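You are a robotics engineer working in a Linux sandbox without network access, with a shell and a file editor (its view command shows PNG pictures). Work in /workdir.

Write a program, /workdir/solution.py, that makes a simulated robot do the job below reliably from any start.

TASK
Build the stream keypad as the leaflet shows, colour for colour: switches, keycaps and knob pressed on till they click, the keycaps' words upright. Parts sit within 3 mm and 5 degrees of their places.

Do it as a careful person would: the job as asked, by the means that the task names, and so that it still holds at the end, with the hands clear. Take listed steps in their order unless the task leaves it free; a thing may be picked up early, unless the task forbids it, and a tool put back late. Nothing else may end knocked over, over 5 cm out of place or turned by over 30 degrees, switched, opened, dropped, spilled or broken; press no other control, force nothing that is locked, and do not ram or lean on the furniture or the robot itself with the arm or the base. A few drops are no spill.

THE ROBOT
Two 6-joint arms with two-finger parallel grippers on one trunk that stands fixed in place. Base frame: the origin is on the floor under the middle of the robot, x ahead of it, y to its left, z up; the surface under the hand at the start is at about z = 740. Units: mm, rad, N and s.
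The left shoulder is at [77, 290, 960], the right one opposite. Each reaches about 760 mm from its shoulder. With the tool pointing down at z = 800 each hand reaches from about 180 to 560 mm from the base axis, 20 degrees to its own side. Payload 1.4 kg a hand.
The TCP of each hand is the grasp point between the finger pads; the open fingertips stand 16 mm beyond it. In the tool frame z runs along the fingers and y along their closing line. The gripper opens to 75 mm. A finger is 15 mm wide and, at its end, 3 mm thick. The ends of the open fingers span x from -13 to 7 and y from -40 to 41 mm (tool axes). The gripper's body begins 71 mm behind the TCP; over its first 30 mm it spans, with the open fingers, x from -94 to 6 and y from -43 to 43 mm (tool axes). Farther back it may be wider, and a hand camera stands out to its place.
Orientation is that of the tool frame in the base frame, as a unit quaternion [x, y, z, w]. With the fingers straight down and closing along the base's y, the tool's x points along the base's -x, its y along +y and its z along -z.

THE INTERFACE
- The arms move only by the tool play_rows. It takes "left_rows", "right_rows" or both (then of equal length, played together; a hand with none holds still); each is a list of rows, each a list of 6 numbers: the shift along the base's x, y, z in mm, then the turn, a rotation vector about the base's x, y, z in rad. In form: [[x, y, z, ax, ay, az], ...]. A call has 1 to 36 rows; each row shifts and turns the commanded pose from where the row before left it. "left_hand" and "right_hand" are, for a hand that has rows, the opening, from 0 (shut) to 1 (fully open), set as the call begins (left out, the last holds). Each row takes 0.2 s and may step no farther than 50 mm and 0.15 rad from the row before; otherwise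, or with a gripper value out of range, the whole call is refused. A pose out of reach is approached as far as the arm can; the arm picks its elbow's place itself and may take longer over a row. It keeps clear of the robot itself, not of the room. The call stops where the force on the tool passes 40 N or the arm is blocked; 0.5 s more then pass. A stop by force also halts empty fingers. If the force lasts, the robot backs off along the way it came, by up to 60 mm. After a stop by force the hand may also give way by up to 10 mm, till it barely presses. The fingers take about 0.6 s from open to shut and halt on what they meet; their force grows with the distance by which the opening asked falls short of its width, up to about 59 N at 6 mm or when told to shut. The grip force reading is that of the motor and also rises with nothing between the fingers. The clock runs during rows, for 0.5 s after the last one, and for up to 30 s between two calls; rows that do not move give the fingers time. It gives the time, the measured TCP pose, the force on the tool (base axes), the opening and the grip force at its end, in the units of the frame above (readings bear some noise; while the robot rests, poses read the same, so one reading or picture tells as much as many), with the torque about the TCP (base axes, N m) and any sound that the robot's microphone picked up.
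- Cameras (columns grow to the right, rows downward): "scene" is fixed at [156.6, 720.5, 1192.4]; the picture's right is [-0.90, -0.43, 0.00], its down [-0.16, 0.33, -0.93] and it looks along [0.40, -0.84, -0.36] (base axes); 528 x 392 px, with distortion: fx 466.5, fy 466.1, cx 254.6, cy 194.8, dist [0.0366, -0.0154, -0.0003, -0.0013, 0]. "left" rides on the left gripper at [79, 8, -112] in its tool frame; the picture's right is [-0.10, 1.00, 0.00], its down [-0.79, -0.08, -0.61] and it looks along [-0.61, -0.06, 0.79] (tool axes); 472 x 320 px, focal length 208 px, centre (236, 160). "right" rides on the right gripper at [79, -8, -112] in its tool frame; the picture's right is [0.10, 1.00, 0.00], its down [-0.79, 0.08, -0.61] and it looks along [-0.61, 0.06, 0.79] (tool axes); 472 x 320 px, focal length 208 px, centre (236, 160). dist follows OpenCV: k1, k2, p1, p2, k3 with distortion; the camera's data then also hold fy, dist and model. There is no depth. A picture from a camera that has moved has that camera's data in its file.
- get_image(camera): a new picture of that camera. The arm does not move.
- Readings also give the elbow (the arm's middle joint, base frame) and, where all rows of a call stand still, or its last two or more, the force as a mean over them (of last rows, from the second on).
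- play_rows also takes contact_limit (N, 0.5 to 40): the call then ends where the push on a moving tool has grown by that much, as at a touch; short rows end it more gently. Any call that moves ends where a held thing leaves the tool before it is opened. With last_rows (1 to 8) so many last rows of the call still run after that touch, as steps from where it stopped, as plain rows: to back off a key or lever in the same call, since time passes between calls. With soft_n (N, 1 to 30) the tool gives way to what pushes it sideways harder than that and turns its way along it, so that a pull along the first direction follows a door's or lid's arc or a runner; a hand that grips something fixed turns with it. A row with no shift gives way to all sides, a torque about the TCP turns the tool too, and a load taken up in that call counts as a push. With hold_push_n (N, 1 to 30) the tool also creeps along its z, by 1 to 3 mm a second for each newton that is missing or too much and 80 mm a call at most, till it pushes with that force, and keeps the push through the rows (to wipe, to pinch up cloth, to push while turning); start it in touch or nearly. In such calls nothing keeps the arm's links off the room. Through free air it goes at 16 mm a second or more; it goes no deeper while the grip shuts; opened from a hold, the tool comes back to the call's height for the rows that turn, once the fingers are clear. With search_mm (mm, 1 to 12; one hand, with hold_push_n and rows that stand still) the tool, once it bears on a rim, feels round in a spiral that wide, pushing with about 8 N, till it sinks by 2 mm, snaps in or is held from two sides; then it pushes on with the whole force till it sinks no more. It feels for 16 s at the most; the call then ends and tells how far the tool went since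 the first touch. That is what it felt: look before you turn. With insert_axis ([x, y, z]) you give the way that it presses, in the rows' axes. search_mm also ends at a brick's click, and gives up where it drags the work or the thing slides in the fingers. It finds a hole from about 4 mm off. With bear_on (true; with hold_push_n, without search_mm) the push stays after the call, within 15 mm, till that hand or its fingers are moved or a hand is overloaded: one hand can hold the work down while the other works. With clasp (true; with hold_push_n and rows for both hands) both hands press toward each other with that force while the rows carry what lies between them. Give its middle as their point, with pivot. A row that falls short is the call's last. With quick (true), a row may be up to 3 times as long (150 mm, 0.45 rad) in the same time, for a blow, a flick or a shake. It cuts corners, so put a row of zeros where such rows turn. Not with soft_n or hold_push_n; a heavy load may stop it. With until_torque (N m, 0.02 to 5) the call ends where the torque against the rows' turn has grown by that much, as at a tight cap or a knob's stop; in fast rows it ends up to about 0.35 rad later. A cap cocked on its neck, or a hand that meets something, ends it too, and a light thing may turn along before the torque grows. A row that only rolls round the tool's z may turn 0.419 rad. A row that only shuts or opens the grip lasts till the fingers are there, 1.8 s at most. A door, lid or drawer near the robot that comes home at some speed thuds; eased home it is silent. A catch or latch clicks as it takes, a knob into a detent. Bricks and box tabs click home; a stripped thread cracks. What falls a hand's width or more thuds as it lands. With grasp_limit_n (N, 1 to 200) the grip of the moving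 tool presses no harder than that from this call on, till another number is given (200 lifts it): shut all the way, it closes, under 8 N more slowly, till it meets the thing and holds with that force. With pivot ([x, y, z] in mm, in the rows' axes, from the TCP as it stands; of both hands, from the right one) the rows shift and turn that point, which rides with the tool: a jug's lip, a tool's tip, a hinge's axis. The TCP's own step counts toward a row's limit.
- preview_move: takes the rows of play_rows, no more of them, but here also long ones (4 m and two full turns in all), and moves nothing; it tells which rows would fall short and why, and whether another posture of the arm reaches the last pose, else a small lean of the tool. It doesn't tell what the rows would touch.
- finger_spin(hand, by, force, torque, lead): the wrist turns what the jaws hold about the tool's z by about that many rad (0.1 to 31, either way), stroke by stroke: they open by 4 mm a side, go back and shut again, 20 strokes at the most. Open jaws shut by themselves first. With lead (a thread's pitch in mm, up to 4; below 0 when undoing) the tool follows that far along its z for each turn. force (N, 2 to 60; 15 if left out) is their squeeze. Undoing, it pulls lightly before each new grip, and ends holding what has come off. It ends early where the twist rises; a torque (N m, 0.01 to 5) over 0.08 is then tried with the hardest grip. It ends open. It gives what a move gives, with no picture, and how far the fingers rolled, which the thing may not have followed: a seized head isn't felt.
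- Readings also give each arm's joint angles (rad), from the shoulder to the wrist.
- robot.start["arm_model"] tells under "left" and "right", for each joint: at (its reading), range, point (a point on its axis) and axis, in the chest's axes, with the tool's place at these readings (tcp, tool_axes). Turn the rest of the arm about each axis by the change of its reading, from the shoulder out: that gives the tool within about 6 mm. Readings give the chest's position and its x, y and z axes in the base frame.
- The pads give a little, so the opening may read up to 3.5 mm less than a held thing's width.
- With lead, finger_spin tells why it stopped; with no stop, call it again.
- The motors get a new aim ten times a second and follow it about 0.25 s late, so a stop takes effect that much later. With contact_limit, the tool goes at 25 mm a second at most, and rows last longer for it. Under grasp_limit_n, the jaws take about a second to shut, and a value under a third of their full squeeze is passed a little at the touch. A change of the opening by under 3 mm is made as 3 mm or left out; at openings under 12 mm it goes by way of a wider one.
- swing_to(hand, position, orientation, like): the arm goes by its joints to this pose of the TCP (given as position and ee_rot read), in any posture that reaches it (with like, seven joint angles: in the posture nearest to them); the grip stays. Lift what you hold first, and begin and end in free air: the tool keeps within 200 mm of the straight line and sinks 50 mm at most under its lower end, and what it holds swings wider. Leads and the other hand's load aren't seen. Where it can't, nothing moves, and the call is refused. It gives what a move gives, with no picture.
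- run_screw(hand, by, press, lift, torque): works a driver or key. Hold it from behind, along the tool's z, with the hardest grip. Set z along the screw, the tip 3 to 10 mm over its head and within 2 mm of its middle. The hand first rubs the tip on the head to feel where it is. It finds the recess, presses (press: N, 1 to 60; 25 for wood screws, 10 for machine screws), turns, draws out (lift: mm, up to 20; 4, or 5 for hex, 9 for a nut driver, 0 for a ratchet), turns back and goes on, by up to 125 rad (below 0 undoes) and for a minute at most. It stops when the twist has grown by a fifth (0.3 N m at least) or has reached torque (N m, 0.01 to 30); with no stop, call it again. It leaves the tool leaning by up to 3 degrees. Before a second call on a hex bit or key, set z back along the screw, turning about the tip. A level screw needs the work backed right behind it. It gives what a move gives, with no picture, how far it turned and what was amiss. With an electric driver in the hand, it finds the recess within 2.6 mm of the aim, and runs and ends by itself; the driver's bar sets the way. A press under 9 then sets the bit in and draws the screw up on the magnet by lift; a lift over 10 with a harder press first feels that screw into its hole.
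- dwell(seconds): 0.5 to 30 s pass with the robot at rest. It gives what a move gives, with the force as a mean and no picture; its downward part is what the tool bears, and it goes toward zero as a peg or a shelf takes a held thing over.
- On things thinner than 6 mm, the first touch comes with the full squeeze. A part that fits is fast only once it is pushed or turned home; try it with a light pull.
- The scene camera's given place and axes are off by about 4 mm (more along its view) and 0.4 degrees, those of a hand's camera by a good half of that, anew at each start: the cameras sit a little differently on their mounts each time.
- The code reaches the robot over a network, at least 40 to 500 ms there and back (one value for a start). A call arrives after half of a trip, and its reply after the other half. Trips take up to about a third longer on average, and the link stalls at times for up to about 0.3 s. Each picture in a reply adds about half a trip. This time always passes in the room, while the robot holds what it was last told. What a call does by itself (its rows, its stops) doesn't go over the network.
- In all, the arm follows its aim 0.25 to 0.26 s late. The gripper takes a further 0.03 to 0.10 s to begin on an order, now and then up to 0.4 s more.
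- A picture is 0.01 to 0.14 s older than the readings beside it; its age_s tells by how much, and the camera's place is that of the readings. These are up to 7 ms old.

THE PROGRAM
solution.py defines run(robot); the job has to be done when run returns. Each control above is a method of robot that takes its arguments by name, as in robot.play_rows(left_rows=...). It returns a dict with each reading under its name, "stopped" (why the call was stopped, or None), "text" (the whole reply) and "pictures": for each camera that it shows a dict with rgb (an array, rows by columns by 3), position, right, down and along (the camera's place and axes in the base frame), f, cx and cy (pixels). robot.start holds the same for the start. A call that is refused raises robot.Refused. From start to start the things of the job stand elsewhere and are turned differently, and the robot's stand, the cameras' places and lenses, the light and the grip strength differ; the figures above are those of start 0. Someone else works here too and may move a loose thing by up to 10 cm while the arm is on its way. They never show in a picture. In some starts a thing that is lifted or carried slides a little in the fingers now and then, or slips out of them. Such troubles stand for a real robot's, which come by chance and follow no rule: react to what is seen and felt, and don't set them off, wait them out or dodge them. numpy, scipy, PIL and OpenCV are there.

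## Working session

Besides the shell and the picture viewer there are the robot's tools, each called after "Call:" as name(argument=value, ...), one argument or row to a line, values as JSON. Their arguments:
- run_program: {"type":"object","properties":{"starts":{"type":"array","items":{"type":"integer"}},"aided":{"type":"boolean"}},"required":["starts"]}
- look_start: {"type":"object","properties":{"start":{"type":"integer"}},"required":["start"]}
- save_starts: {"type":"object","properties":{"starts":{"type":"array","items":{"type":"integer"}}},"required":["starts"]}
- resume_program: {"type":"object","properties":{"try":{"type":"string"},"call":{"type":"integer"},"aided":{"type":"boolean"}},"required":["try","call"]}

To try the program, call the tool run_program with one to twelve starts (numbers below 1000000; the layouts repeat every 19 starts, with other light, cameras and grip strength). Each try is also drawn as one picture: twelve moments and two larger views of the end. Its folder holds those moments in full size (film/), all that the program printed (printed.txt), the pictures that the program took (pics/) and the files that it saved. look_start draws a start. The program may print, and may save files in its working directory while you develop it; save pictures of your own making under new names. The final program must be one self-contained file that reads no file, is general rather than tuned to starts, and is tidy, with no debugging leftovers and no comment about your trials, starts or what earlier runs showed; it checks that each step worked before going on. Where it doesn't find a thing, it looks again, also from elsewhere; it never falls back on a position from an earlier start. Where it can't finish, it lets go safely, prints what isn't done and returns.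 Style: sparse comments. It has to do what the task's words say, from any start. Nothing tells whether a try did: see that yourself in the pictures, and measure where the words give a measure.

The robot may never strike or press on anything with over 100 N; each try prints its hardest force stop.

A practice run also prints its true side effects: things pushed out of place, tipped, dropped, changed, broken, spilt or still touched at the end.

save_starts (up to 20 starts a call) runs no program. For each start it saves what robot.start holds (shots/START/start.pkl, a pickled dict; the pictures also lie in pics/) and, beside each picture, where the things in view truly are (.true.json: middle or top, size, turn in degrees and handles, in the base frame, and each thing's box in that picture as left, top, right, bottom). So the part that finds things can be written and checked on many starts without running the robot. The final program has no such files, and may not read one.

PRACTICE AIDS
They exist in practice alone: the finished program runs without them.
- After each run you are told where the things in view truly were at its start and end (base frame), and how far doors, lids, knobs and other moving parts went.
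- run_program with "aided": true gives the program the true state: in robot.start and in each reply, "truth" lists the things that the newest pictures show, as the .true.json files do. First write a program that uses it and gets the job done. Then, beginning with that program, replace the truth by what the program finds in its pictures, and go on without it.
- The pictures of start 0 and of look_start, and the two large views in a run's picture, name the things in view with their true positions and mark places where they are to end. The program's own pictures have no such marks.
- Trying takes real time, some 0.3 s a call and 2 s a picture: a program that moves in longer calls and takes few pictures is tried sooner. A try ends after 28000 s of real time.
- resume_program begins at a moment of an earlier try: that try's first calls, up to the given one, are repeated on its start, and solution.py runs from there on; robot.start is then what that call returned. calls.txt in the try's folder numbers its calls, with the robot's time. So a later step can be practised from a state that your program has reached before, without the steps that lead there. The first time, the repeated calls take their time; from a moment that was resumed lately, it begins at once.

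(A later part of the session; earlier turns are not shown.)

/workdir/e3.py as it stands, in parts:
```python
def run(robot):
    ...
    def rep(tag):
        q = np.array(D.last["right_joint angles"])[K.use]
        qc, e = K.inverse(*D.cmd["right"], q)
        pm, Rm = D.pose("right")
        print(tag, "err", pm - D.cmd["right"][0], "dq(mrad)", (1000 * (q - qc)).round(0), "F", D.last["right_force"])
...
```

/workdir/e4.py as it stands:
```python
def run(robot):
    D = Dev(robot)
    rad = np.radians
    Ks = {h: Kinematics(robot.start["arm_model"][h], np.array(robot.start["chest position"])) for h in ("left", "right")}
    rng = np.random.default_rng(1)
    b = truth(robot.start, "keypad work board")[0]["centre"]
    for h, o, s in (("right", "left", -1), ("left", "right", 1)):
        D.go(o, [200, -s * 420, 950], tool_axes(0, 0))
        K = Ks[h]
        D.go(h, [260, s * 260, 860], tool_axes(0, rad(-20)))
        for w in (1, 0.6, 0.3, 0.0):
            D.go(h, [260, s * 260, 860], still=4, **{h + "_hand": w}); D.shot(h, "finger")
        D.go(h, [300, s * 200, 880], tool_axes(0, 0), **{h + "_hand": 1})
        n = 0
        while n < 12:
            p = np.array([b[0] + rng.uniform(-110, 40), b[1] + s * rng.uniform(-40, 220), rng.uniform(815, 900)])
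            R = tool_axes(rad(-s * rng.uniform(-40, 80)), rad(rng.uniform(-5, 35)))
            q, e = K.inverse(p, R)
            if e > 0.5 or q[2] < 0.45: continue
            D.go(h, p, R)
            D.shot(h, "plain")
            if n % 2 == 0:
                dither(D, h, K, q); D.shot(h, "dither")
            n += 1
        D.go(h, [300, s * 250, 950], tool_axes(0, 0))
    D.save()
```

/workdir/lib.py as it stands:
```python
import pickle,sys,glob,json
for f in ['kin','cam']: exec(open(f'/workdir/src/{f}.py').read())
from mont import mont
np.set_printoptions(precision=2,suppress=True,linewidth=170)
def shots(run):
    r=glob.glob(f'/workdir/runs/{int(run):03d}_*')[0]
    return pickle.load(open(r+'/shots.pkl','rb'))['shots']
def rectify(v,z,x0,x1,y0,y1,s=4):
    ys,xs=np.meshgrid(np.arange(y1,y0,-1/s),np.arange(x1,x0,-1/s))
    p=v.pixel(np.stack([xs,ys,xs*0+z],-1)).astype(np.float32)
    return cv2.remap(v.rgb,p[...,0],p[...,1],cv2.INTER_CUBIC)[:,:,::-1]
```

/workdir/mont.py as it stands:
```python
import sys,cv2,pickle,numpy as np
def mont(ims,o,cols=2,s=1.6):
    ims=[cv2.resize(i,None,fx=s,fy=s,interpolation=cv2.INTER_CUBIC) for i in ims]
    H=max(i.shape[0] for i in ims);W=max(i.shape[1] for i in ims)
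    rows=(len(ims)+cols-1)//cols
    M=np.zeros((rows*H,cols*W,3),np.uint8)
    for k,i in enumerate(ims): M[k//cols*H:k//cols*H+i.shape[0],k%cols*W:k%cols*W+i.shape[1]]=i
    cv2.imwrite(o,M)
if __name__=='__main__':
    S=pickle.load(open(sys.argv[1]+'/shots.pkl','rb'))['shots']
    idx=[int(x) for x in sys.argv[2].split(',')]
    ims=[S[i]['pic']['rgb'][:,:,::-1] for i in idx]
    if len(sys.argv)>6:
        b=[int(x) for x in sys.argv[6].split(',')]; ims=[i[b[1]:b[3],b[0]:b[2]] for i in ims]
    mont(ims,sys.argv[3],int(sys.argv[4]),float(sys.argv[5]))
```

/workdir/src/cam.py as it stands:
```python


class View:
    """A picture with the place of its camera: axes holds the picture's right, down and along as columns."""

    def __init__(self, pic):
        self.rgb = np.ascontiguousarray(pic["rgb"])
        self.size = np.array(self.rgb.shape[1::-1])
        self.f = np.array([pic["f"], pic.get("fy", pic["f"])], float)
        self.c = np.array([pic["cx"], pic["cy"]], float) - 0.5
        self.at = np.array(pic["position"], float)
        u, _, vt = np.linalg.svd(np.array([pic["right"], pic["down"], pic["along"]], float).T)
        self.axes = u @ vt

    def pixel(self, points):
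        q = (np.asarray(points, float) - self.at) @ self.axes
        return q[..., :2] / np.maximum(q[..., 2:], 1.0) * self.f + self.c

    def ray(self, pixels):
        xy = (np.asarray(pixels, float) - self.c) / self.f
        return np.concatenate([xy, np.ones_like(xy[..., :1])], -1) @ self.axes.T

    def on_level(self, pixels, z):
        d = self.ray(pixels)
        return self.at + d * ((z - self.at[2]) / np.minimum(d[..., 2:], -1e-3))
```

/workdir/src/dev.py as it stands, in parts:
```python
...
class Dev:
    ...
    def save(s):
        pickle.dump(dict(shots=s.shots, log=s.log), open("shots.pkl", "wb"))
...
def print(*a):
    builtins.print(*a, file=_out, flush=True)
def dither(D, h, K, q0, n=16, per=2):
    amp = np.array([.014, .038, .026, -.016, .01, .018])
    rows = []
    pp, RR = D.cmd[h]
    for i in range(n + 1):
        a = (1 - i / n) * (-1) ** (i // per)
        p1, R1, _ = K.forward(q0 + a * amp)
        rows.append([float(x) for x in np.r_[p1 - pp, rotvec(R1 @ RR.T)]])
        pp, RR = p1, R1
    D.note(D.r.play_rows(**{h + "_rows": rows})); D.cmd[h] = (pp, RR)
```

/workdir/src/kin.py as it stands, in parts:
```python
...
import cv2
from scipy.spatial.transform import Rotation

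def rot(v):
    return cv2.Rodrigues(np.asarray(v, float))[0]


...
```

Call:
run_program(
  starts=[9,3],
  aided=true,
)

```text
start 9: the program crashed; ended at 94 s after 74 calls; force stops 0; side effects: none; picture: runs/006_start9/film.png
truly, at the start (base frame, mm): keypad case middle [527.0, -20.0, 766.0], turned -90.0 degrees; switch plate middle [617.0, -20.0, 759.0], turned -90.0 degrees; keypad switch middle [298.0, -121.0, 748.0], turned -124.0 degrees; stream keycap middle [254.0, 47.0, 745.0], turned 107.0 degrees; keypad switch middle [380.0, 75.0, 757.0], turned 12.0 degrees; stream keycap middle [482.0, -247.0, 754.0], turned -8.0 degrees; keypad switch middle [439.0, -48.0, 757.0], turned -83.0 degrees; stream keycap middle [325.0, 174.0, 745.0], turned -173.0 degrees; keypad switch middle [289.0, -193.0, 748.0], turned 47.0 degrees; stream keycap middle [524.0, -280.0, 754.0], turned -4.0 degrees; keypad switch middle [397.0, 210.0, 757.0], turned -32.0 degrees; stream keycap middle [295.0, -9.0, 745.0], turned -11.0 degrees; keypad switch middle [318.0, 91.0, 748.0], turned -27.0 degrees; stream keycap middle [422.0, 161.0, 754.0], turned 127.0 degrees; volume knob middle [515.0, -188.0, 757.0], turned -19.0 degrees; keypad work board middle [522.0, -20.0, 748.0], turned -90.0 degrees
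truly, at the end (base frame, mm): keypad case middle [527.0, -20.0, 766.0], turned -90.0 degrees; switch plate middle [617.0, -20.0, 759.0], turned -90.0 degrees; keypad switch middle [298.0, -121.0, 748.0], turned -124.0 degrees; stream keycap middle [254.0, 47.0, 745.0], turned 107.0 degrees; keypad switch middle [380.0, 75.0, 757.0], turned 12.0 degrees; stream keycap middle [482.0, -247.0, 754.0], turned -8.0 degrees; keypad switch middle [439.0, -48.0, 757.0], turned -83.0 degrees; stream keycap middle [325.0, 174.0, 745.0], turned -173.0 degrees; keypad switch middle [289.0, -193.0, 748.0], turned 47.0 degrees; stream keycap middle [524.0, -280.0, 754.0], turned -4.0 degrees; keypad switch middle [397.0, 210.0, 757.0], turned -32.0 degrees; stream keycap middle [295.0, -9.0, 745.0], turned -11.0 degrees; keypad switch middle [318.0, 91.0, 748.0], turned -27.0 degrees; stream keycap middle [422.0, 161.0, 754.0], turned 127.0 degrees; volume knob middle [515.0, -188.0, 757.0], turned -19.0 degrees; keypad work board middle [522.0, -20.0, 748.0], turned -90.0 degrees
Traceback (most recent call last):
  File "solution.py", line 133, in run
    dither(D, h, K, q); D.shot(h, "dither")
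    ~~~~~~^^^^^^^^^^^^
  File "solution.py", line 110, in dither
    D.note(D.r.play_rows(**{h + "_rows": rows})); D.cmd[h] = (pp, RR)
           ~~~~~~~~~~~~~^^^^^^^^^^^^^^^^^^^^^^^
Refused: row 3 steps farther than a row can; nothing moved

start 3: the program crashed; ended at 48 s after 32 calls; force stops 0; side effects: none; picture: runs/006_start3/film.png
truly, at the start (base frame, mm): keypad case middle [577.0, 30.0, 766.0], turned -90.0 degrees; switch plate middle [667.0, 30.0, 759.0], turned -90.0 degrees; keypad switch middle [449.0, -189.0, 757.0], turned -40.0 degrees; stream keycap middle [338.0, 19.0, 745.0], turned -34.0 degrees; keypad switch middle [526.0, 215.0, 757.0], turned -27.0 degrees; stream keycap middle [335.0, -84.0, 745.0], turned 81.0 degrees; keypad switch middle [325.0, 204.0, 748.0], turned -95.0 degrees; stream keycap middle [376.0, 193.0, 745.0], turned 90.0 degrees; keypad switch middle [530.0, -225.0, 757.0], turned -14.0 degrees; stream keycap middle [375.0, -59.0, 745.0], turned -87.0 degrees; keypad switch middle [353.0, 143.0, 748.0], turned -120.0 degrees; stream keycap middle [377.0, 30.0, 745.0], turned -85.0 degrees; keypad switch middle [474.0, 216.0, 757.0], turned 165.0 degrees; stream keycap middle [366.0, 78.0, 745.0], turned -177.0 degrees; volume knob middle [313.0, -38.0, 748.0], turned 165.0 degrees; keypad work board middle [572.0, 30.0, 748.0], turned -90.0 degrees
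truly, at the end (base frame, mm): keypad case middle [577.0, 30.0, 766.0], turned -90.0 degrees; switch plate middle [667.0, 30.0, 759.0], turned -90.0 degrees; keypad switch middle [449.0, -189.0, 757.0], turned -40.0 degrees; stream keycap middle [338.0, 19.0, 745.0], turned -34.0 degrees; keypad switch middle [526.0, 215.0, 757.0], turned -27.0 degrees; stream keycap middle [335.0, -84.0, 745.0], turned 81.0 degrees; keypad switch middle [325.0, 204.0, 748.0], turned -95.0 degrees; stream keycap middle [376.0, 193.0, 745.0], turned 90.0 degrees; keypad switch middle [530.0, -225.0, 757.0], turned -14.0 degrees; stream keycap middle [375.0, -59.0, 745.0], turned -87.0 degrees; keypad switch middle [353.0, 143.0, 748.0], turned -120.0 degrees; stream keycap middle [377.0, 30.0, 745.0], turned -85.0 degrees; keypad switch middle [474.0, 216.0, 757.0], turned 165.0 degrees; stream keycap middle [366.0, 78.0, 745.0], turned -177.0 degrees; volume knob middle [313.0, -38.0, 748.0], turned 165.0 degrees; keypad work board middle [572.0, 30.0, 748.0], turned -90.0 degrees
Traceback (most recent call last):
  File "solution.py", line 133, in run
    dither(D, h, K, q); D.shot(h, "dither")
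    ~~~~~~^^^^^^^^^^^^
  File "solution.py", line 110, in dither
    D.note(D.r.play_rows(**{h + "_rows": rows})); D.cmd[h] = (pp, RR)
           ~~~~~~~~~~~~~^^^^^^^^^^^^^^^^^^^^^^^
Refused: row 3 steps farther than a row can; nothing moved
```

```bash
cd /workdir; ls runs; R=$(ls -d runs/* | tail -1); python3 mont.py $R 0,1,2,3 v/a.png 2 2.4 70,90,400,260
```

```text
002_start1
003_start0
004_start0
005_start4
006_start3
006_start9Traceback (most recent call last):
  File "/workdir/mont.py", line 10, in <module>
    S=pickle.load(open(sys.argv[1]+'/shots.pkl','rb'))['shots']
                  ~~~~^^^^^^^^^^^^^^^^^^^^^^^^^^^^^^^
FileNotFoundError: [Errno 2] No such file or directory: 'runs/006_start9/shots.pkl'
```

View /workdir/v/a.png

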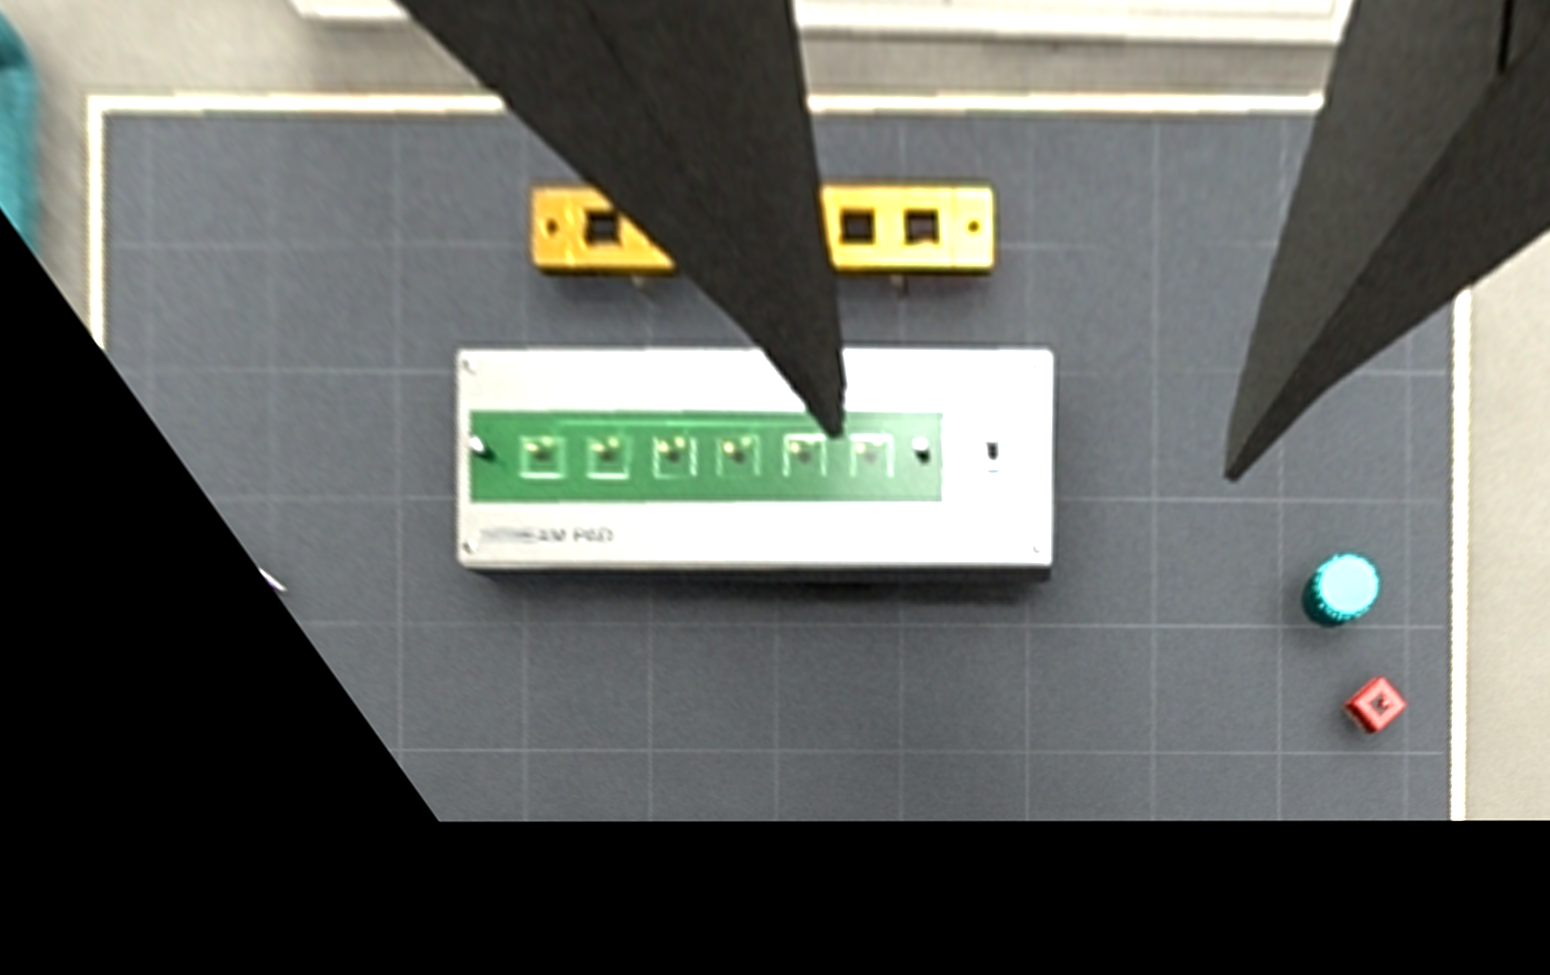

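```bash
cd /workdir; python3 - <<'E'
s=open('src/dev.py').read()
s=s.replace("a = (1 - i / n) * (-1) ** (i // per)","a = (1 - i / n) * np.sin(np.pi / 2 * (i + 1)) * 1.15")
s+='''
def run(robot):
    D = Dev(robot)
    try:
        main(robot, D)
    finally:
        D.save()
'''
open('src/dev.py','w').write(s)
s=open('e4.py').read().replace("def run(robot):\n    D = Dev(robot)","def main(robot, D):").replace("    D.save()\n","")
open('e4.py','w').write(s)
E
cat src/kin.py src/dev.py e4.py > solution.py
```

```text
(no output)
```

Call:
run_program(
  starts=[3],
  aided=true,
)

```text
start 3: the program ran to its end; ended at 154 s after 96 calls; force stops 0; side effects: none; picture: runs/007_start3/film.png
truly, at the start (base frame, mm): keypad case middle [577.0, 30.0, 766.0], turned -90.0 degrees; switch plate middle [667.0, 30.0, 759.0], turned -90.0 degrees; keypad switch middle [449.0, -189.0, 757.0], turned -40.0 degrees; stream keycap middle [338.0, 19.0, 745.0], turned -34.0 degrees; keypad switch middle [526.0, 215.0, 757.0], turned -27.0 degrees; stream keycap middle [335.0, -84.0, 745.0], turned 81.0 degrees; keypad switch middle [325.0, 204.0, 748.0], turned -95.0 degrees; stream keycap middle [376.0, 193.0, 745.0], turned 90.0 degrees; keypad switch middle [530.0, -225.0, 757.0], turned -14.0 degrees; stream keycap middle [375.0, -59.0, 745.0], turned -87.0 degrees; keypad switch middle [353.0, 143.0, 748.0], turned -120.0 degrees; stream keycap middle [377.0, 30.0, 745.0], turned -85.0 degrees; keypad switch middle [474.0, 216.0, 757.0], turned 165.0 degrees; stream keycap middle [366.0, 78.0, 745.0], turned -177.0 degrees; volume knob middle [313.0, -38.0, 748.0], turned 165.0 degrees; keypad work board middle [572.0, 30.0, 748.0], turned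 -90.0 degrees
truly, at the end (base frame, mm): keypad case middle [577.0, 30.0, 766.0], turned -90.0 degrees; switch plate middle [667.0, 30.0, 759.0], turned -90.0 degrees; keypad switch middle [449.0, -189.0, 757.0], turned -40.0 degrees; stream keycap middle [338.0, 19.0, 745.0], turned -34.0 degrees; keypad switch middle [526.0, 215.0, 757.0], turned -27.0 degrees; stream keycap middle [335.0, -84.0, 745.0], turned 81.0 degrees; keypad switch middle [325.0, 204.0, 748.0], turned -95.0 degrees; stream keycap middle [376.0, 193.0, 745.0], turned 90.0 degrees; keypad switch middle [530.0, -225.0, 757.0], turned -14.0 degrees; stream keycap middle [375.0, -59.0, 745.0], turned -87.0 degrees; keypad switch middle [353.0, 143.0, 748.0], turned -120.0 degrees; stream keycap middle [377.0, 30.0, 745.0], turned -85.0 degrees; keypad switch middle [474.0, 216.0, 757.0], turned 165.0 degrees; stream keycap middle [366.0, 78.0, 745.0], turned -177.0 degrees; volume knob middle [313.0, -38.0, 748.0], turned 165.0 degrees; keypad work board middle [572.0, 30.0, 748.0], turned -90.0 degrees
```

```bash
cd /workdir; R=$(ls -d runs/* | tail -1); python3 mont.py $R 0,1,2,3 v/a.png 2 2.4 70,90,400,260
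```

```text
(no output)
```

View /workdir/v/a.png

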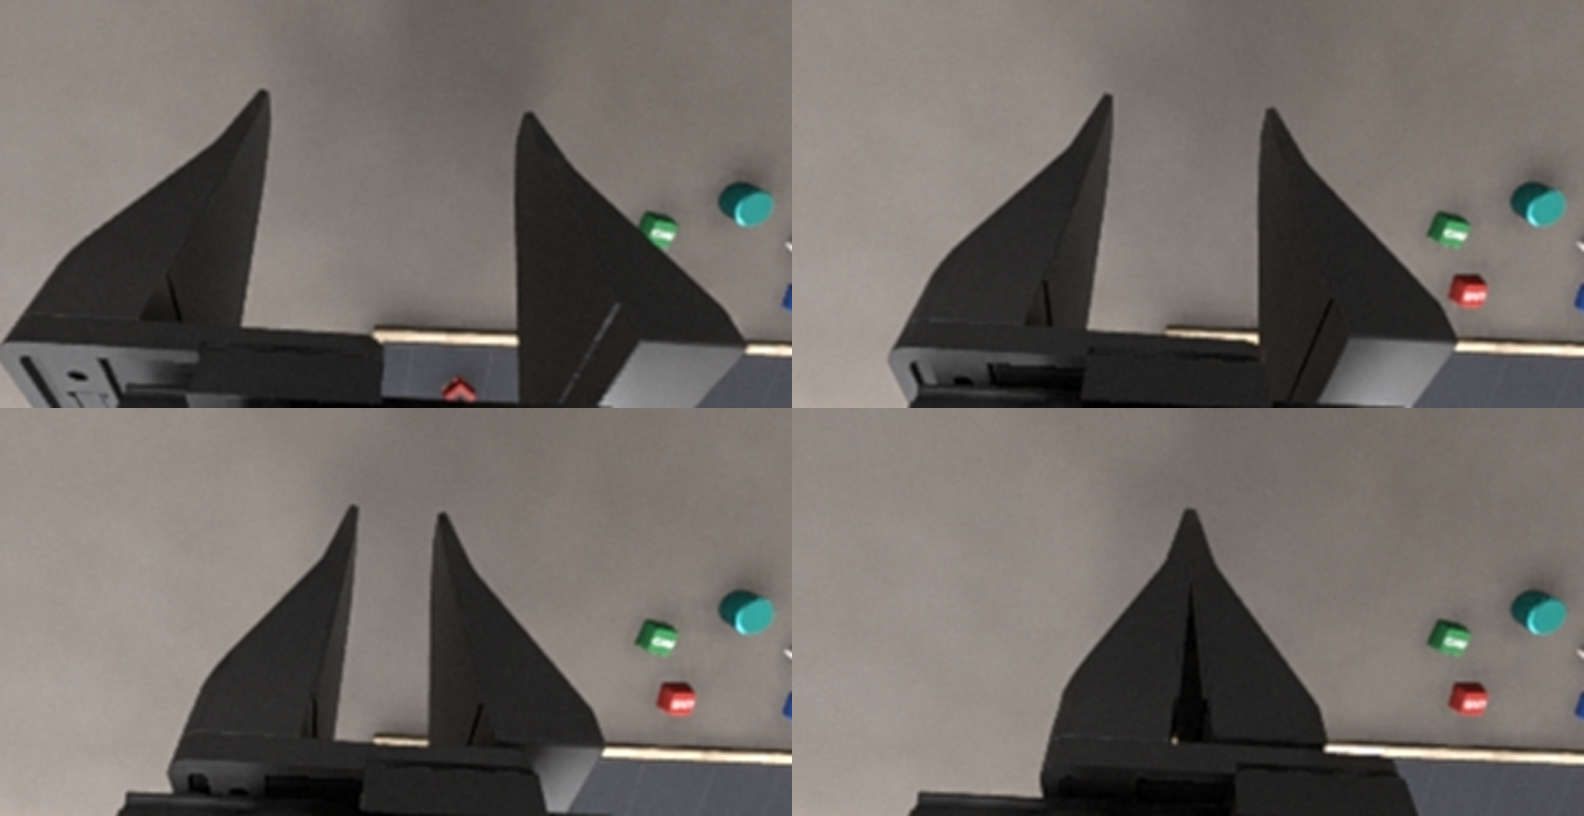

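```bash
cd /workdir; cat > tri.py <<'E'
from lib import *
S=shots(7)
# picks in the 2.4x crops: (w=75 picture, w=0 picture)
def px(p,k): 
    o=[(0,0),(792,0),(0,408),(792,408)][k]; return ((np.array(p)-o)+0.5)/2.4-0.5+(70,90)
P={'A tip':(-1,[((264,90),0),((1108,95),1),((354,506),2)]),
'A knee':(-1,[((215,144),0),((1070,147),1),((323,556),2),((1166,563),3)]),
'A hip':(-1,[((70,250),0),((935,270),1),((205,684),2),((1063,692),3)]),
'A base':(-1,[((3,345),0),((889,355),1),((168,770),2),((1041,779),3)]),
'A inner':(-1,[((270,125),0),((1112,125),1),((356,535),2)]),
'A innerbase':(-1,[((241,328),0),((1087,330),1),((334,740),2)]),
'A bar':(-1,[((380,340),0),((1262,345),1),((536,768),2)]),
'B tip':(1,[((529,112),0),((1271,108),1),((442,512),2)]),
'B knee':(1,[((575,168),0),((1308,163),1),((474,568),2),((1215,563),3)]),
'B hip':(1,[((728,312),0),((1445,312),1),((594,714),2),((1320,707),3)]),
'B base':(1,[((745,345),0),((1457,342),1),((604,748),2),((1327,742),3)]),
'B inner':(1,[((515,150),0),((1261,140),1),((434,540),2)]),
'B innerbase':(1,[((518,340),0),((1259,340),1),((429,742),2)])}
from scipy.optimize import least_squares
def toolview(s):
    v=View(s['pic']); h=s['cam']; p=np.array(s['read'][h+'_position']); R=Rotation.from_quat(s['read'][h+'_ee_rot']).as_matrix()
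    v.at=R.T@(v.at-p); v.axes=R.T@v.axes; return v
for k in (0,1,2,3,22,23): print(toolview(S[k]).at,toolview(S[k]).axes.T.ravel().round(4).tolist(),S[k]['read'][S[k]['cam']+'_gripper_width'])
for n,(sg,L) in P.items():
    r=least_squares(lambda x:np.concatenate([toolview(S[k]).pixel(x+[0,sg*S[k]['read']['right_gripper_width']/2,0])-px(p,k) for p,k in L]),[0,0,0.])
    print(n,r.x,np.abs(r.fun).max().round(1))
E
python3 tri.py
```

```text
[  79.46   -7.82 -113.47] [0.0996, 0.995, 0.0014, -0.7871, 0.0797, -0.6116, -0.6087, 0.0598, 0.7912] 74.9
[  79.46   -7.72 -113.47] [0.0996, 0.995, 0.0016, -0.787, 0.0798, -0.6118, -0.6089, 0.0596, 0.791] 45.1
[  79.26   -7.72 -113.52] [0.0996, 0.995, 0.0014, -0.7883, 0.0798, -0.6101, -0.6072, 0.0596, 0.7923] 23.1
[  79.29   -7.82 -113.62] [0.0996, 0.995, 0.0015, -0.7881, 0.0798, -0.6104, -0.6074, 0.0596, 0.7921] 0.0
[  80.07    7.74 -112.28] [-0.0959, 0.9954, 0.0022, -0.7875, -0.0745, -0.6118, -0.6088, -0.0604, 0.791] 74.9
[  80.49    7.54 -112.45] [-0.0965, 0.9953, 0.0012, -0.7868, -0.0755, -0.6126, -0.6096, -0.06, 0.7904] 45.1
A tip [ 6.1  -1.82 13.16] 0.2
A knee [  8.28  -6.9  -16.69] 1.2
A hip [  2.55 -25.08 -50.82] 5.4
A base [  4.22 -24.57 -70.08] 2.8
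A inner [-4.99 -0.78 13.79] 1.3
A innerbase [-44.28  -1.97 -30.96] 0.4
A bar [  7.74  33.79 -67.16] 3.0
B tip [ 6.74  0.72 12.91] 0.2
B knee [  9.27   5.53 -16.7 ] 1.0
B hip [  8.8   22.87 -57.6 ] 1.3
B base [  7.86  23.   -63.72] 0.8
B inner [-6.19  0.26 14.65] 2.4
B innerbase [-44.03   1.87 -30.19] 1.0
```

```bash
cd /workdir; cat > src/edges.py <<'E'


LIGHT, GREEN, BRASS = range(3)
MIXES = np.array([[1 / 3, 1 / 3, 1 / 3], [-0.5, 1, -0.5], [0.7, 0.3, -1]], np.float32)
UP = np.array([0, 0, 1.0])


def sample(image, pixels):
    shape = pixels.shape[:-1]
    flat = np.ascontiguousarray(pixels.reshape(shape[0], -1, 2), np.float32)
    out = cv2.remap(image, flat, None, cv2.INTER_LINEAR, borderMode=cv2.BORDER_REPLICATE)
    return out.reshape(shape + image.shape[2:])


def edge(a, b, channel, step, line=False, sigma=0.35):
    """Samples on a level edge, with the higher value on its left seen from above; a line is a thin bright stripe.
    Columns: point, direction, channel, line, sigma in pixels."""
    a, b = np.array(a, float), np.array(b, float)
    length = np.linalg.norm(b - a)
    n = max(1, int(length / step))
    t = (np.arange(n)[:, None] + 0.5) / n
    return np.c_[a + t * (b - a), np.tile(np.r_[(b - a) / length, channel, line, sigma], (n, 1))]


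def outline(u, v, a, b, z, channel, step, trim=1.5, **kw):
    """The four edges of a rectangle of half sides a and b; z may differ for front, right, back and left."""
    c = np.array([(u - a, v - b), (u + a, v - b), (u + a, v + b), (u - a, v + b)], float)
    out = []
    for i, h in enumerate(np.broadcast_to(z, 4)):
        p, q = c[i], c[(i + 1) % 4]
        d = (q - p) / np.linalg.norm(q - p) * trim
        out.append(edge([*(p + d), h], [*(q - d), h], channel, step, **kw))
    return np.vstack(out)


def flipped(edges):
    return edges * [1, 1, 1, -1, -1, -1, 1, 1, 1]


def moved(edges, R, t):
    return np.c_[edges[:, :3] @ R.T + t, edges[:, 3:6] @ R.T, edges[:, 6:]]


def find_edges(view, edges, reach, hidden):
    """Seeks each sample across its edge. Gives the pixel found, the normal and a weight (0 where none is found)."""
    at = view.pixel(edges[:, :3])
    along = view.pixel(edges[:, :3] + edges[:, 3:6]) - at
    along /= np.linalg.norm(along, axis=1, keepdims=True) + 1e-9
    normal = np.c_[-along[:, 1], along[:, 0]]
    half = int(np.ceil(2 * reach)) + 6
    s = np.arange(-half, half + 1) / 2
    grid = at[:, None] + s[None, :, None] * normal[:, None]
    rgb = sum(sample(view.image, grid + k * along[:, None]) for k in (-2, -1, 0, 1, 2)) / 5
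    value = np.einsum("nsc,nc->ns", rgb, MIXES[edges[:, 6].astype(int)])
    step = gaussian_filter1d(value, 1.5, axis=1, order=1, mode="nearest") * -4.5
    stripe = gaussian_filter1d(value, 2.0, axis=1, order=2, mode="nearest") * -16
    reply = np.where(edges[:, 7:8] > 0, stripe, step)
    blocked = sample(hidden, grid) > 0
    blocked |= (grid < 2).any(-1) | (grid > view.size - 3).any(-1)
    blocked = maximum_filter1d(blocked.view(np.uint8), 7, axis=1) > 0
    peak = (reply > np.roll(reply, 1, 1)) & (reply >= np.roll(reply, -1, 1)) & (np.abs(s) <= reach) & ~blocked
    score = np.where(peak, reply * np.exp(-0.5 * (s / reach) ** 2), -1)
    k = np.clip(score.argmax(1), 1, 2 * half - 1)
    i = np.arange(len(k))
    a, b, c = reply[i, k - 1], reply[i, k], reply[i, k + 1]
    offset = s[k] + 0.25 * (c - a) / np.maximum(2 * b - a - c, 1e-6)
    seen = ~blocked[:, half] & ((edges[:, :3] - view.at) @ view.axes[:, 2] > 25)
    found = seen & (score[i, k] > 0) & (b > np.where(edges[:, 7] > 0, 2.0, 5.0))
    weight = found / (edges[:, 8] ** 2 + (2.0 / np.maximum(b, 1)) ** 2)
    return at + np.where(found, offset, 0)[:, None] * normal, normal, weight, seen


def pixel_rate(view, points, normal):
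    """How the pixel moves along the normal as the point moves."""
    q = (points - view.at) @ view.axes
    z = np.maximum(q[:, 2], 1.0)
    g = normal * view.f / z[:, None]
    return np.c_[g, -(g * q[:, :2]).sum(1) / z] @ view.axes.T


def finger_hulls(width):
    tip = [(6.5, 0, 16), (6.5, 2, 16), (-6.5, 0, 16), (-6.5, 2, 16)]
    knee = [(9, 0, -15), (9, 7, -15), (-27, 0, -15), (-27, 5, -15)]
    base = [(9, 0, -66), (9, 27, -66), (9, 24, -52), (-90, 0, -60)]
    return [(np.array(part, float) + [0, width / 2, 0]) * [1, side, 1]
            for side in (-1, 1) for part in (tip + knee, knee + base)]


def cover(view, hulls, grow=0):
    mask = np.zeros(view.size[::-1], np.uint8)
    for points in hulls:
        if ((points - view.at) @ view.axes[:, 2]).min() > 5:
            hull = cv2.convexHull(np.round(np.clip(view.pixel(points), -2000, 2000) * 8).astype(np.int32))
            cv2.fillConvexPoly(mask, hull, 255, shift=3)
    return cv2.dilate(mask, np.ones((2 * grow + 1,) * 2, np.uint8))


def box(u, v, a, b, low, high):
    return np.array([(u + i * a, v + j * b, z) for i in (-1, 1) for j in (-1, 1) for z in (low, high)], float)
E
sed -i 's/^from scipy.spatial.transform import Rotation/from scipy.ndimage import gaussian_filter1d, maximum_filter1d\nfrom scipy.spatial.transform import Rotation/' src/kin.py
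sed -i 's/        self.size = np.array(self.rgb.shape\[1::-1\])/&\n        self.image = self.rgb.astype(np.float32)/' src/cam.py
sed -i "s/\['kin','cam'\]/['kin','cam','edges']/" lib.py
cat >> lib.py <<'E'
def tool(s):
    h=s['cam']; return np.array(s['read'][h+'_position']),Rotation.from_quat(s['read'][h+'_ee_rot']).as_matrix()
def toolview(s):
    v=View(s['pic']); p,R=tool(s); v.at=R.T@(v.at-p); v.axes=R.T@v.axes; return v
def gmask(s,grow=5):
    m=cover(toolview(s),finger_hulls(s['read'][s['cam']+'_gripper_width']),grow); m[218:]=255; return m
def draw(v,pts,cols,s=3):
    im=cv2.resize(v.rgb[:,:,::-1],None,fx=s,fy=s,interpolation=cv2.INTER_CUBIC)
    for p,c in zip(pts,cols): cv2.circle(im,tuple(int(x) for x in np.round(((p+.5)*s-.5)*8)),10,c,-1,cv2.LINE_AA,3)
    return im
E
cat > fit1.py <<'E'
from lib import *
G=dict(mat_a=270,mat_b=155,case_a=110,case_b=40,ztop=18,pcb_u=-18,pcb_a=87,pcb_b=17,sq=7.5,pitch=24,sq_u=-18,cx=0,cy=0,cyaw=0,gx=0,gy=0)
def model(G,bc,cc):
    Rb=rot([0,0,-np.pi/2])
    B=[flipped(outline(0,0,G['mat_a'],G['mat_b'],0,LIGHT,10,trim=5))]
    grid=[edge((u+G['gx'],-148,0),(u+G['gx'],148,0),LIGHT,12,line=True) for u in range(-250,251,50)]+[edge((-262,v+G['gy'],0),(262,v+G['gy'],0),LIGHT,12,line=True) for v in range(-100,101,50)]
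    z=G['ztop']
    C=[outline(0,0,G['case_a'],G['case_b'],z,LIGHT,6,trim=5,sigma=.7),outline(G['pcb_u'],0,G['pcb_a'],G['pcb_b'],z,GREEN,4)]
    C+=[outline(G['sq_u']+G['pitch']*(k-2.5),0,G['sq'],G['sq'],z,LIGHT,4,line=True) for k in range(6)]
    B=moved(np.vstack(B+grid),Rb,[*bc,749]); C=moved(np.vstack(C),rot([0,0,-np.pi/2+G['cyaw']/100]),[cc[0]+G['cx'],cc[1]+G['cy'],749])
    return B,C
def hid(v,s,cc):
    m=gmask(s); m2=m|cover(v,[box(cc[0],cc[1],41,111,749,768),box(cc[0]+90,cc[1],16,88,749,763)],2); return m,m2
def fitview(s,bc,cc,x0,reaches=(12,8,5,3,2,2),G=G):
    v=View(s['pic']); p,R=tool(s); at0,ax0=v.at.copy(),v.axes.copy()
    x=x0.copy(); B,C=model(G,bc,cc); E=np.vstack([B,C])
    def setv(): Q=rot(x[3:]); v.at=p+Q@(at0-p)+x[:3]; v.axes=Q@ax0
    for reach in reaches:
        setv(); m,m2=hid(v,s,cc)
        a=find_edges(v,B,reach,m2); b=find_edges(v,C,reach,m)
        px,n,w,seen=[np.concatenate(z) for z in zip(a,b)]
        if reach>4: w=w*(E[:,7]==0)
        for it in range(6):
            setv(); r=((v.pixel(E[:,:3])-px)*n).sum(1); g=pixel_rate(v,E[:,:3],n)
            J=-np.c_[g,np.cross(E[:,:3]-p-x[:3],g)]
            c=max(.5,reach/4); W=w/(1+(r/c)**2)**2/(c/.5)**2
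            P=np.diag(1/np.array([10,10,10,.05,.05,.1])**2)
            H=J.T@(J*W[:,None])
            x-=np.linalg.solve(H+P,J.T@(W*r)+P@(x-x0))
    setv()
    return dict(x=x,v=v,px=px,n=n,w=w,r=r,W=W,H=H,seen=seen,good=((np.abs(r)<.7)&(w>0)).sum(),p=p,at0=at0,ax0=ax0)
def allviews(run,bc,cc,G=G):
    out=[]
    for s in shots(run):
        if s['tag'] in('finger','leaflet') or s['cam']=='scene': continue
        p,R=tool(s)
        f=max((fitview(s,bc,cc,np.r_[0,0,0,R[:,2]*a],G=G) for a in (-.12,-.06,0,.06,.12)),key=lambda f:f['good'])
        f['s']=s; out.append(f)
    return out
if __name__=='__main__':
    F=allviews(7,(572,30),(577,30))
    for f in F:
        s=f['s']; p,R=tool(s)
        print(s['cam'][0],s['tag'][0],np.array(s['read'][s['cam']+'_joint angles'])[[0,1,3,4,5,6]],f['x'][:3].round(1),np.degrees(R.T@f['x'][3:]),f['good'],f['seen'].sum())
    pickle.dump(F,open('F7.pkl','wb'))
    ims=[]
    for f in (F[0],F[5],F[20],F[30]):
        k=f['w']>0
        ims.append(draw(f['v'],f['px'][k],[(0,255,0) if abs(r)<.7 else (0,0,255) for r in f['r'][k]],2)[:440])
    mont(ims,'v/a.png',2,.85)
E
time python3 fit1.py
```

```text
r p [ 0.29  1.01  0.88  1.16  1.47 -0.97] [ 0.5 -0.1  0.2] [-0.22 -1.25 -2.29] 250 319
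r d [ 0.29  1.05  0.82  1.2   1.47 -0.99] [ 0.1 -0.6  0. ] [-0.25 -1.18 -2.42] 242 308
r p [0.49 0.97 0.94 0.77 1.98 0.73] [-5.7 -2.5 -1.9] [-1.6   0.21 -2.55] 250 331
r p [0.33 0.79 1.22 0.69 1.82 0.46] [-5.  -5.4 -2.2] [-1.65 -0.42 -2.25] 204 283
r d [0.33 0.78 1.24 0.68 1.8  0.43] [-5.4 -3.9 -2.3] [-2.05 -0.33 -2.73] 210 304
r p [0.52 0.91 0.89 0.97 1.92 0.81] [-7.1  1.2 -3.7] [-1.82 -0.06 -2.67] 337 443
r p [ 0.35  0.68  1.28  1.    1.42 -0.74] [-1.6  2.1 -0.8] [-0.11 -0.86 -2.22] 392 516
r d [ 0.34  0.65  1.31  1.02  1.4  -0.78] [-2.1  1.2 -0.5] [ 0.06 -0.92 -2.39] 423 543
r p [ 0.68  1.02  0.75  0.88  1.49 -0.14] [-4.4 -2.  -5. ] [-0.46 -0.87 -3.32] 303 444
r p [ 0.57  0.82  1.19  0.61  1.37 -0.34] [-3.4 -4.4 -4.8] [-0.09 -0.92 -2.94] 311 486
r d [ 0.57  0.8   1.22  0.59  1.35 -0.35] [-3.5 -3.6 -4. ] [-0.15 -1.07 -3.11] 310 481
r p [0.53 0.79 1.1  0.94 1.66 0.29] [-5.   0.4 -3.2] [-1.41 -0.34 -2.82] 313 530
r p [ 0.39  0.49  1.61  0.62  1.28 -0.55] [-4.7 -0.6 -4.5] [ 0.09 -1.64 -3.14] 342 555
r d [ 0.38  0.47  1.62  0.62  1.27 -0.58] [-4.7 -1.2 -4.2] [ 0.2  -1.75 -3.3 ] 336 562
r p [0.35 0.78 1.31 0.89 1.59 0.23] [-2.3  1.   1.1] [-1.16  0.36 -2.65] 223 336
r p [ 0.46  0.97  0.75  0.92  1.51 -0.12] [-3.8 -5.8  1. ] [-0.56 -0.83 -2.34] 342 494
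r d [ 0.46  1.    0.74  0.94  1.5  -0.14] [-4.3 -5.1 -0.6] [-0.73 -0.75 -2.53] 330 504
r p [ 0.66  1.13  0.65  0.96  1.49 -0.2 ] [-2.9 -1.8 -5. ] [-0.13 -0.89 -2.81] 295 432
l p [ 0.46  0.8   1.19  0.9   1.53 -0.19] [-0.5  6.1 -3.3] [ 0.04 -0.55 -1.02] 293 491
l d [ 0.47  0.82  1.19  0.92  1.53 -0.22] [-1.6  5.1 -4.1] [ 0.18 -0.22 -0.62] 256 443
l p [0.18 0.92 0.86 1.1  1.58 0.09] [-0.5  6.1 -0.8] [ 1.13 -0.8  -0.49] 349 490
l p [ 0.3   0.63  1.37  0.79  1.32 -0.55] [-3.7  8.2 -2. ] [ 0.39 -0.38 -0.91] 322 557
l d [ 0.3   0.61  1.38  0.78  1.31 -0.57] [-4.6  6.5 -1.7] [ 0.47 -0.46 -0.55] 327 556
l p [0.41 0.72 1.41 0.82 1.75 0.78] [-0.3  6.2 -1.5] [-0.1   0.36 -0.28] 234 451
l p [0.52 1.18 0.5  1.02 1.88 0.69] [-0.1  6.2 -2.1] [ 0.24 -0.2  -0.84] 306 433
l d [0.52 1.19 0.54 1.04 1.89 0.67] [-1.4  7.2 -4.2] [ 0.02  0.04 -0.53] 328 449
l p [ 0.12  0.76  1.26  0.9   1.44 -0.57] [-1.2  3.7  1.2] [ 1.   -0.07 -1.36] 248 397
l p [0.52 0.6  1.41 0.65 1.95 0.65] [-4.5  5.3 -4.4] [ 0.57 -0.18  0.13] 324 495
l d [0.52 0.62 1.41 0.67 1.98 0.7 ] [-3.7  5.8 -4.4] [ 0.34 -0.1  -0.29] 326 488
l p [ 0.09  0.68  1.45  0.79  1.31 -0.92] [-2.6  2.3  0.8] [ 0.39 -0.8  -0.95] 281 450
l p [ 0.39  0.72  1.24  0.67  1.46 -0.2 ] [-3.1  6.  -3.3] [ 1.15 -0.61  0.22] 360 528
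l d [ 0.39  0.76  1.22  0.67  1.48 -0.15] [-2.3  6.5 -4.6] [ 0.75 -0.52 -0.26] 347 508
l p [ 0.14  0.58  1.57  0.79  1.39 -0.72] [-1.9  1.9 -1. ] [ 0.37 -0.24 -1.03] 267 432
l p [ 0.16  0.86  1.18  1.05  1.55 -0.24] [2.  3.7 2.9] [ 1.06  0.56 -0.85] 179 248
l d [ 0.17  0.89  1.16  1.08  1.56 -0.2 ] [1.1 2.8 2.8] [ 0.98  0.74 -0.94] 155 211
l p [ 0.27  0.65  1.54  0.66  1.11 -0.91] [-3.8  9.7 -1.5] [ 0.45 -0.2  -1.11] 252 468
real	0m13.625s
user	0m12.659s
sys	0m0.724s
```

View /workdir/v/a.png

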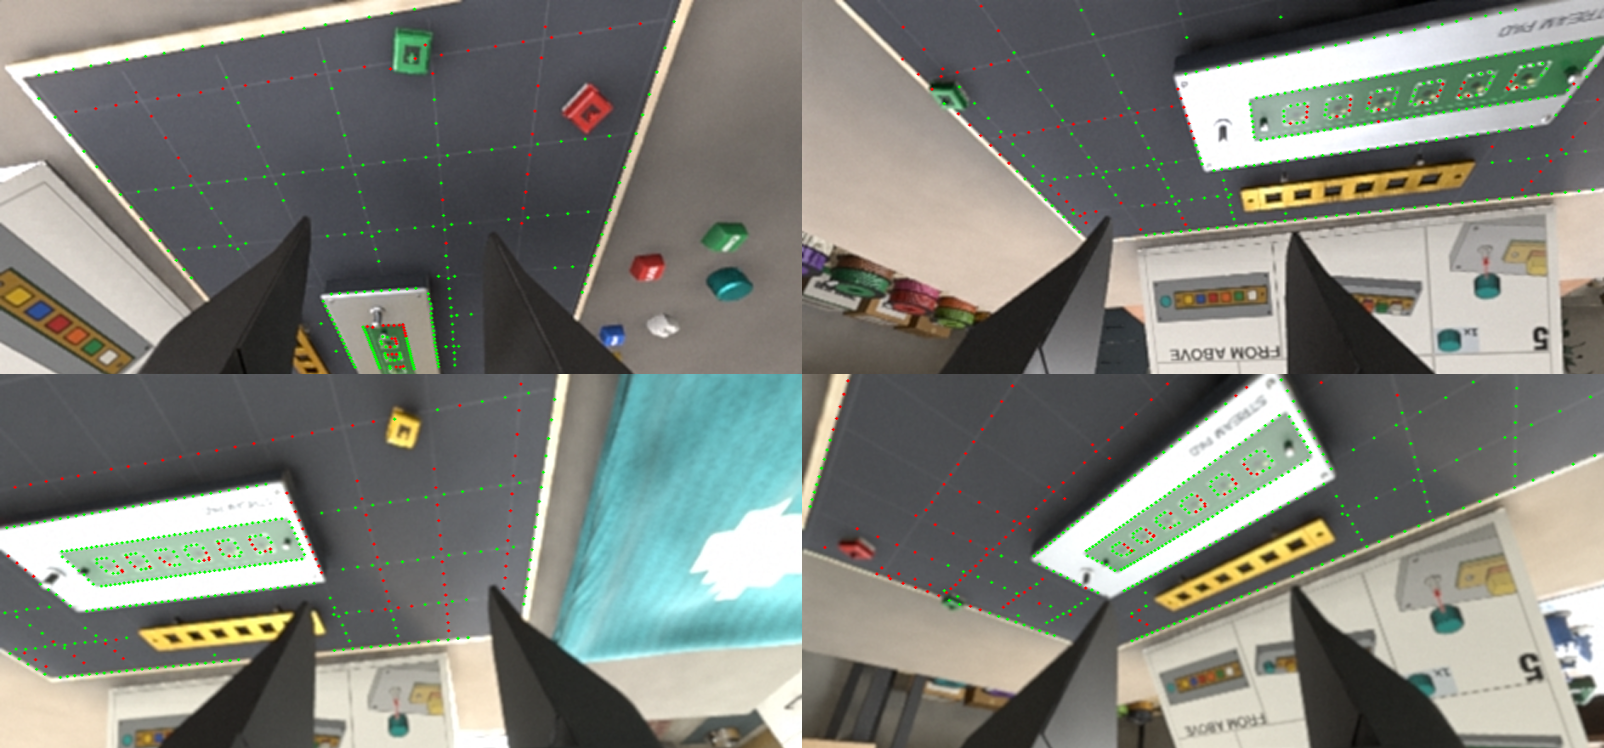

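```bash
cd /workdir; cat > ba.py <<'E'
from fit1 import *
def ba(run,bc,cc,F):
    g={k:v+.003 for k,v in G.items()}; keys=list(g)
    for it in range(6):
        A=np.eye(len(keys))*1e-2; b=np.zeros(len(keys))
        E=np.vstack(model(g,bc,cc))
        dE=[]
        for k in keys:
            E2=np.vstack(model({**g,k:g[k]+1e-5},bc,cc)); dE.append((E2[:,:3]-E[:,:3])/1e-5)
        dE=np.array(dE); good=0
        for i,f0 in enumerate(F):
            f=fitview(f0['s'],bc,cc,f0['x'],(3,2),g); f['s']=f0['s']; F[i]=f; good+=f['good']
            gg=pixel_rate(f['v'],E[:,:3],f['n']); J=-np.c_[gg,np.cross(E[:,:3]-f['p']-f['x'][:3],gg)]; Jg=np.einsum('knc,nc->nk',dE,gg)
            W=f['W']; Hx=J.T@(J*W[:,None])+np.eye(6)*1e-3; Hxg=J.T@(Jg*W[:,None])
            A+=Jg.T@(Jg*W[:,None])-Hxg.T@np.linalg.solve(Hx,Hxg); b+=Jg.T@(W*f['r'])-Hxg.T@np.linalg.solve(Hx,J.T@(W*f['r']))
        d=-np.linalg.solve(A,b)*1.5
        for k,x in zip(keys,d): g[k]+=x
    print(good,{k:round(float(v),2) for k,v in g.items()})
    return g
if __name__=='__main__':
    F=pickle.load(open('F7.pkl','rb')); g=ba(7,(572,30),(577,30),F); pickle.dump(F,open('F7.pkl','wb'))
    F=[f for f in allviews(5,(522,30),(527,30)) if f['good']>100]; print(len(F)); ba(5,(522,30),(527,30),F); pickle.dump(F,open('F5.pkl','wb'))
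    F=[f for f in allviews(3,(622,-20),(627,-20)) if f['good']>100]; print(len(F)); ba(3,(622,-20),(627,-20),F); pickle.dump(F,open('F3.pkl','wb'))
E
time python3 ba.py
```

```text
13770 {'mat_a': 268.48, 'mat_b': 152.89, 'case_a': 109.28, 'case_b': 39.27, 'ztop': 20.24, 'pcb_u': -17.54, 'pcb_a': 86.54, 'pcb_b': 16.22, 'sq': 6.64, 'pitch': 24.13, 'sq_u': -17.42, 'cx': 0.65, 'cy': -0.35, 'cyaw': -0.11, 'gx': 0.08, 'gy': 0.58}
14
3710 {'mat_a': 267.71, 'mat_b': 153.25, 'case_a': 108.4, 'case_b': 38.45, 'ztop': 20.14, 'pcb_u': -17.55, 'pcb_a': 86.58, 'pcb_b': 16.61, 'sq': 6.87, 'pitch': 24.03, 'sq_u': -17.52, 'cx': 0.5, 'cy': 0.04, 'cyaw': 0.03, 'gx': -0.51, 'gy': 0.39}
3
947 {'mat_a': 267.92, 'mat_b': 152.99, 'case_a': 108.52, 'case_b': 38.62, 'ztop': 18.99, 'pcb_u': -17.43, 'pcb_a': 87.74, 'pcb_b': 16.76, 'sq': 6.8, 'pitch': 24.4, 'sq_u': -17.36, 'cx': 2.68, 'cy': 0.72, 'cyaw': 0.04, 'gx': -0.12, 'gy': 0.98}
real	0m15.651s
user	0m15.190s
sys	0m0.371s
```

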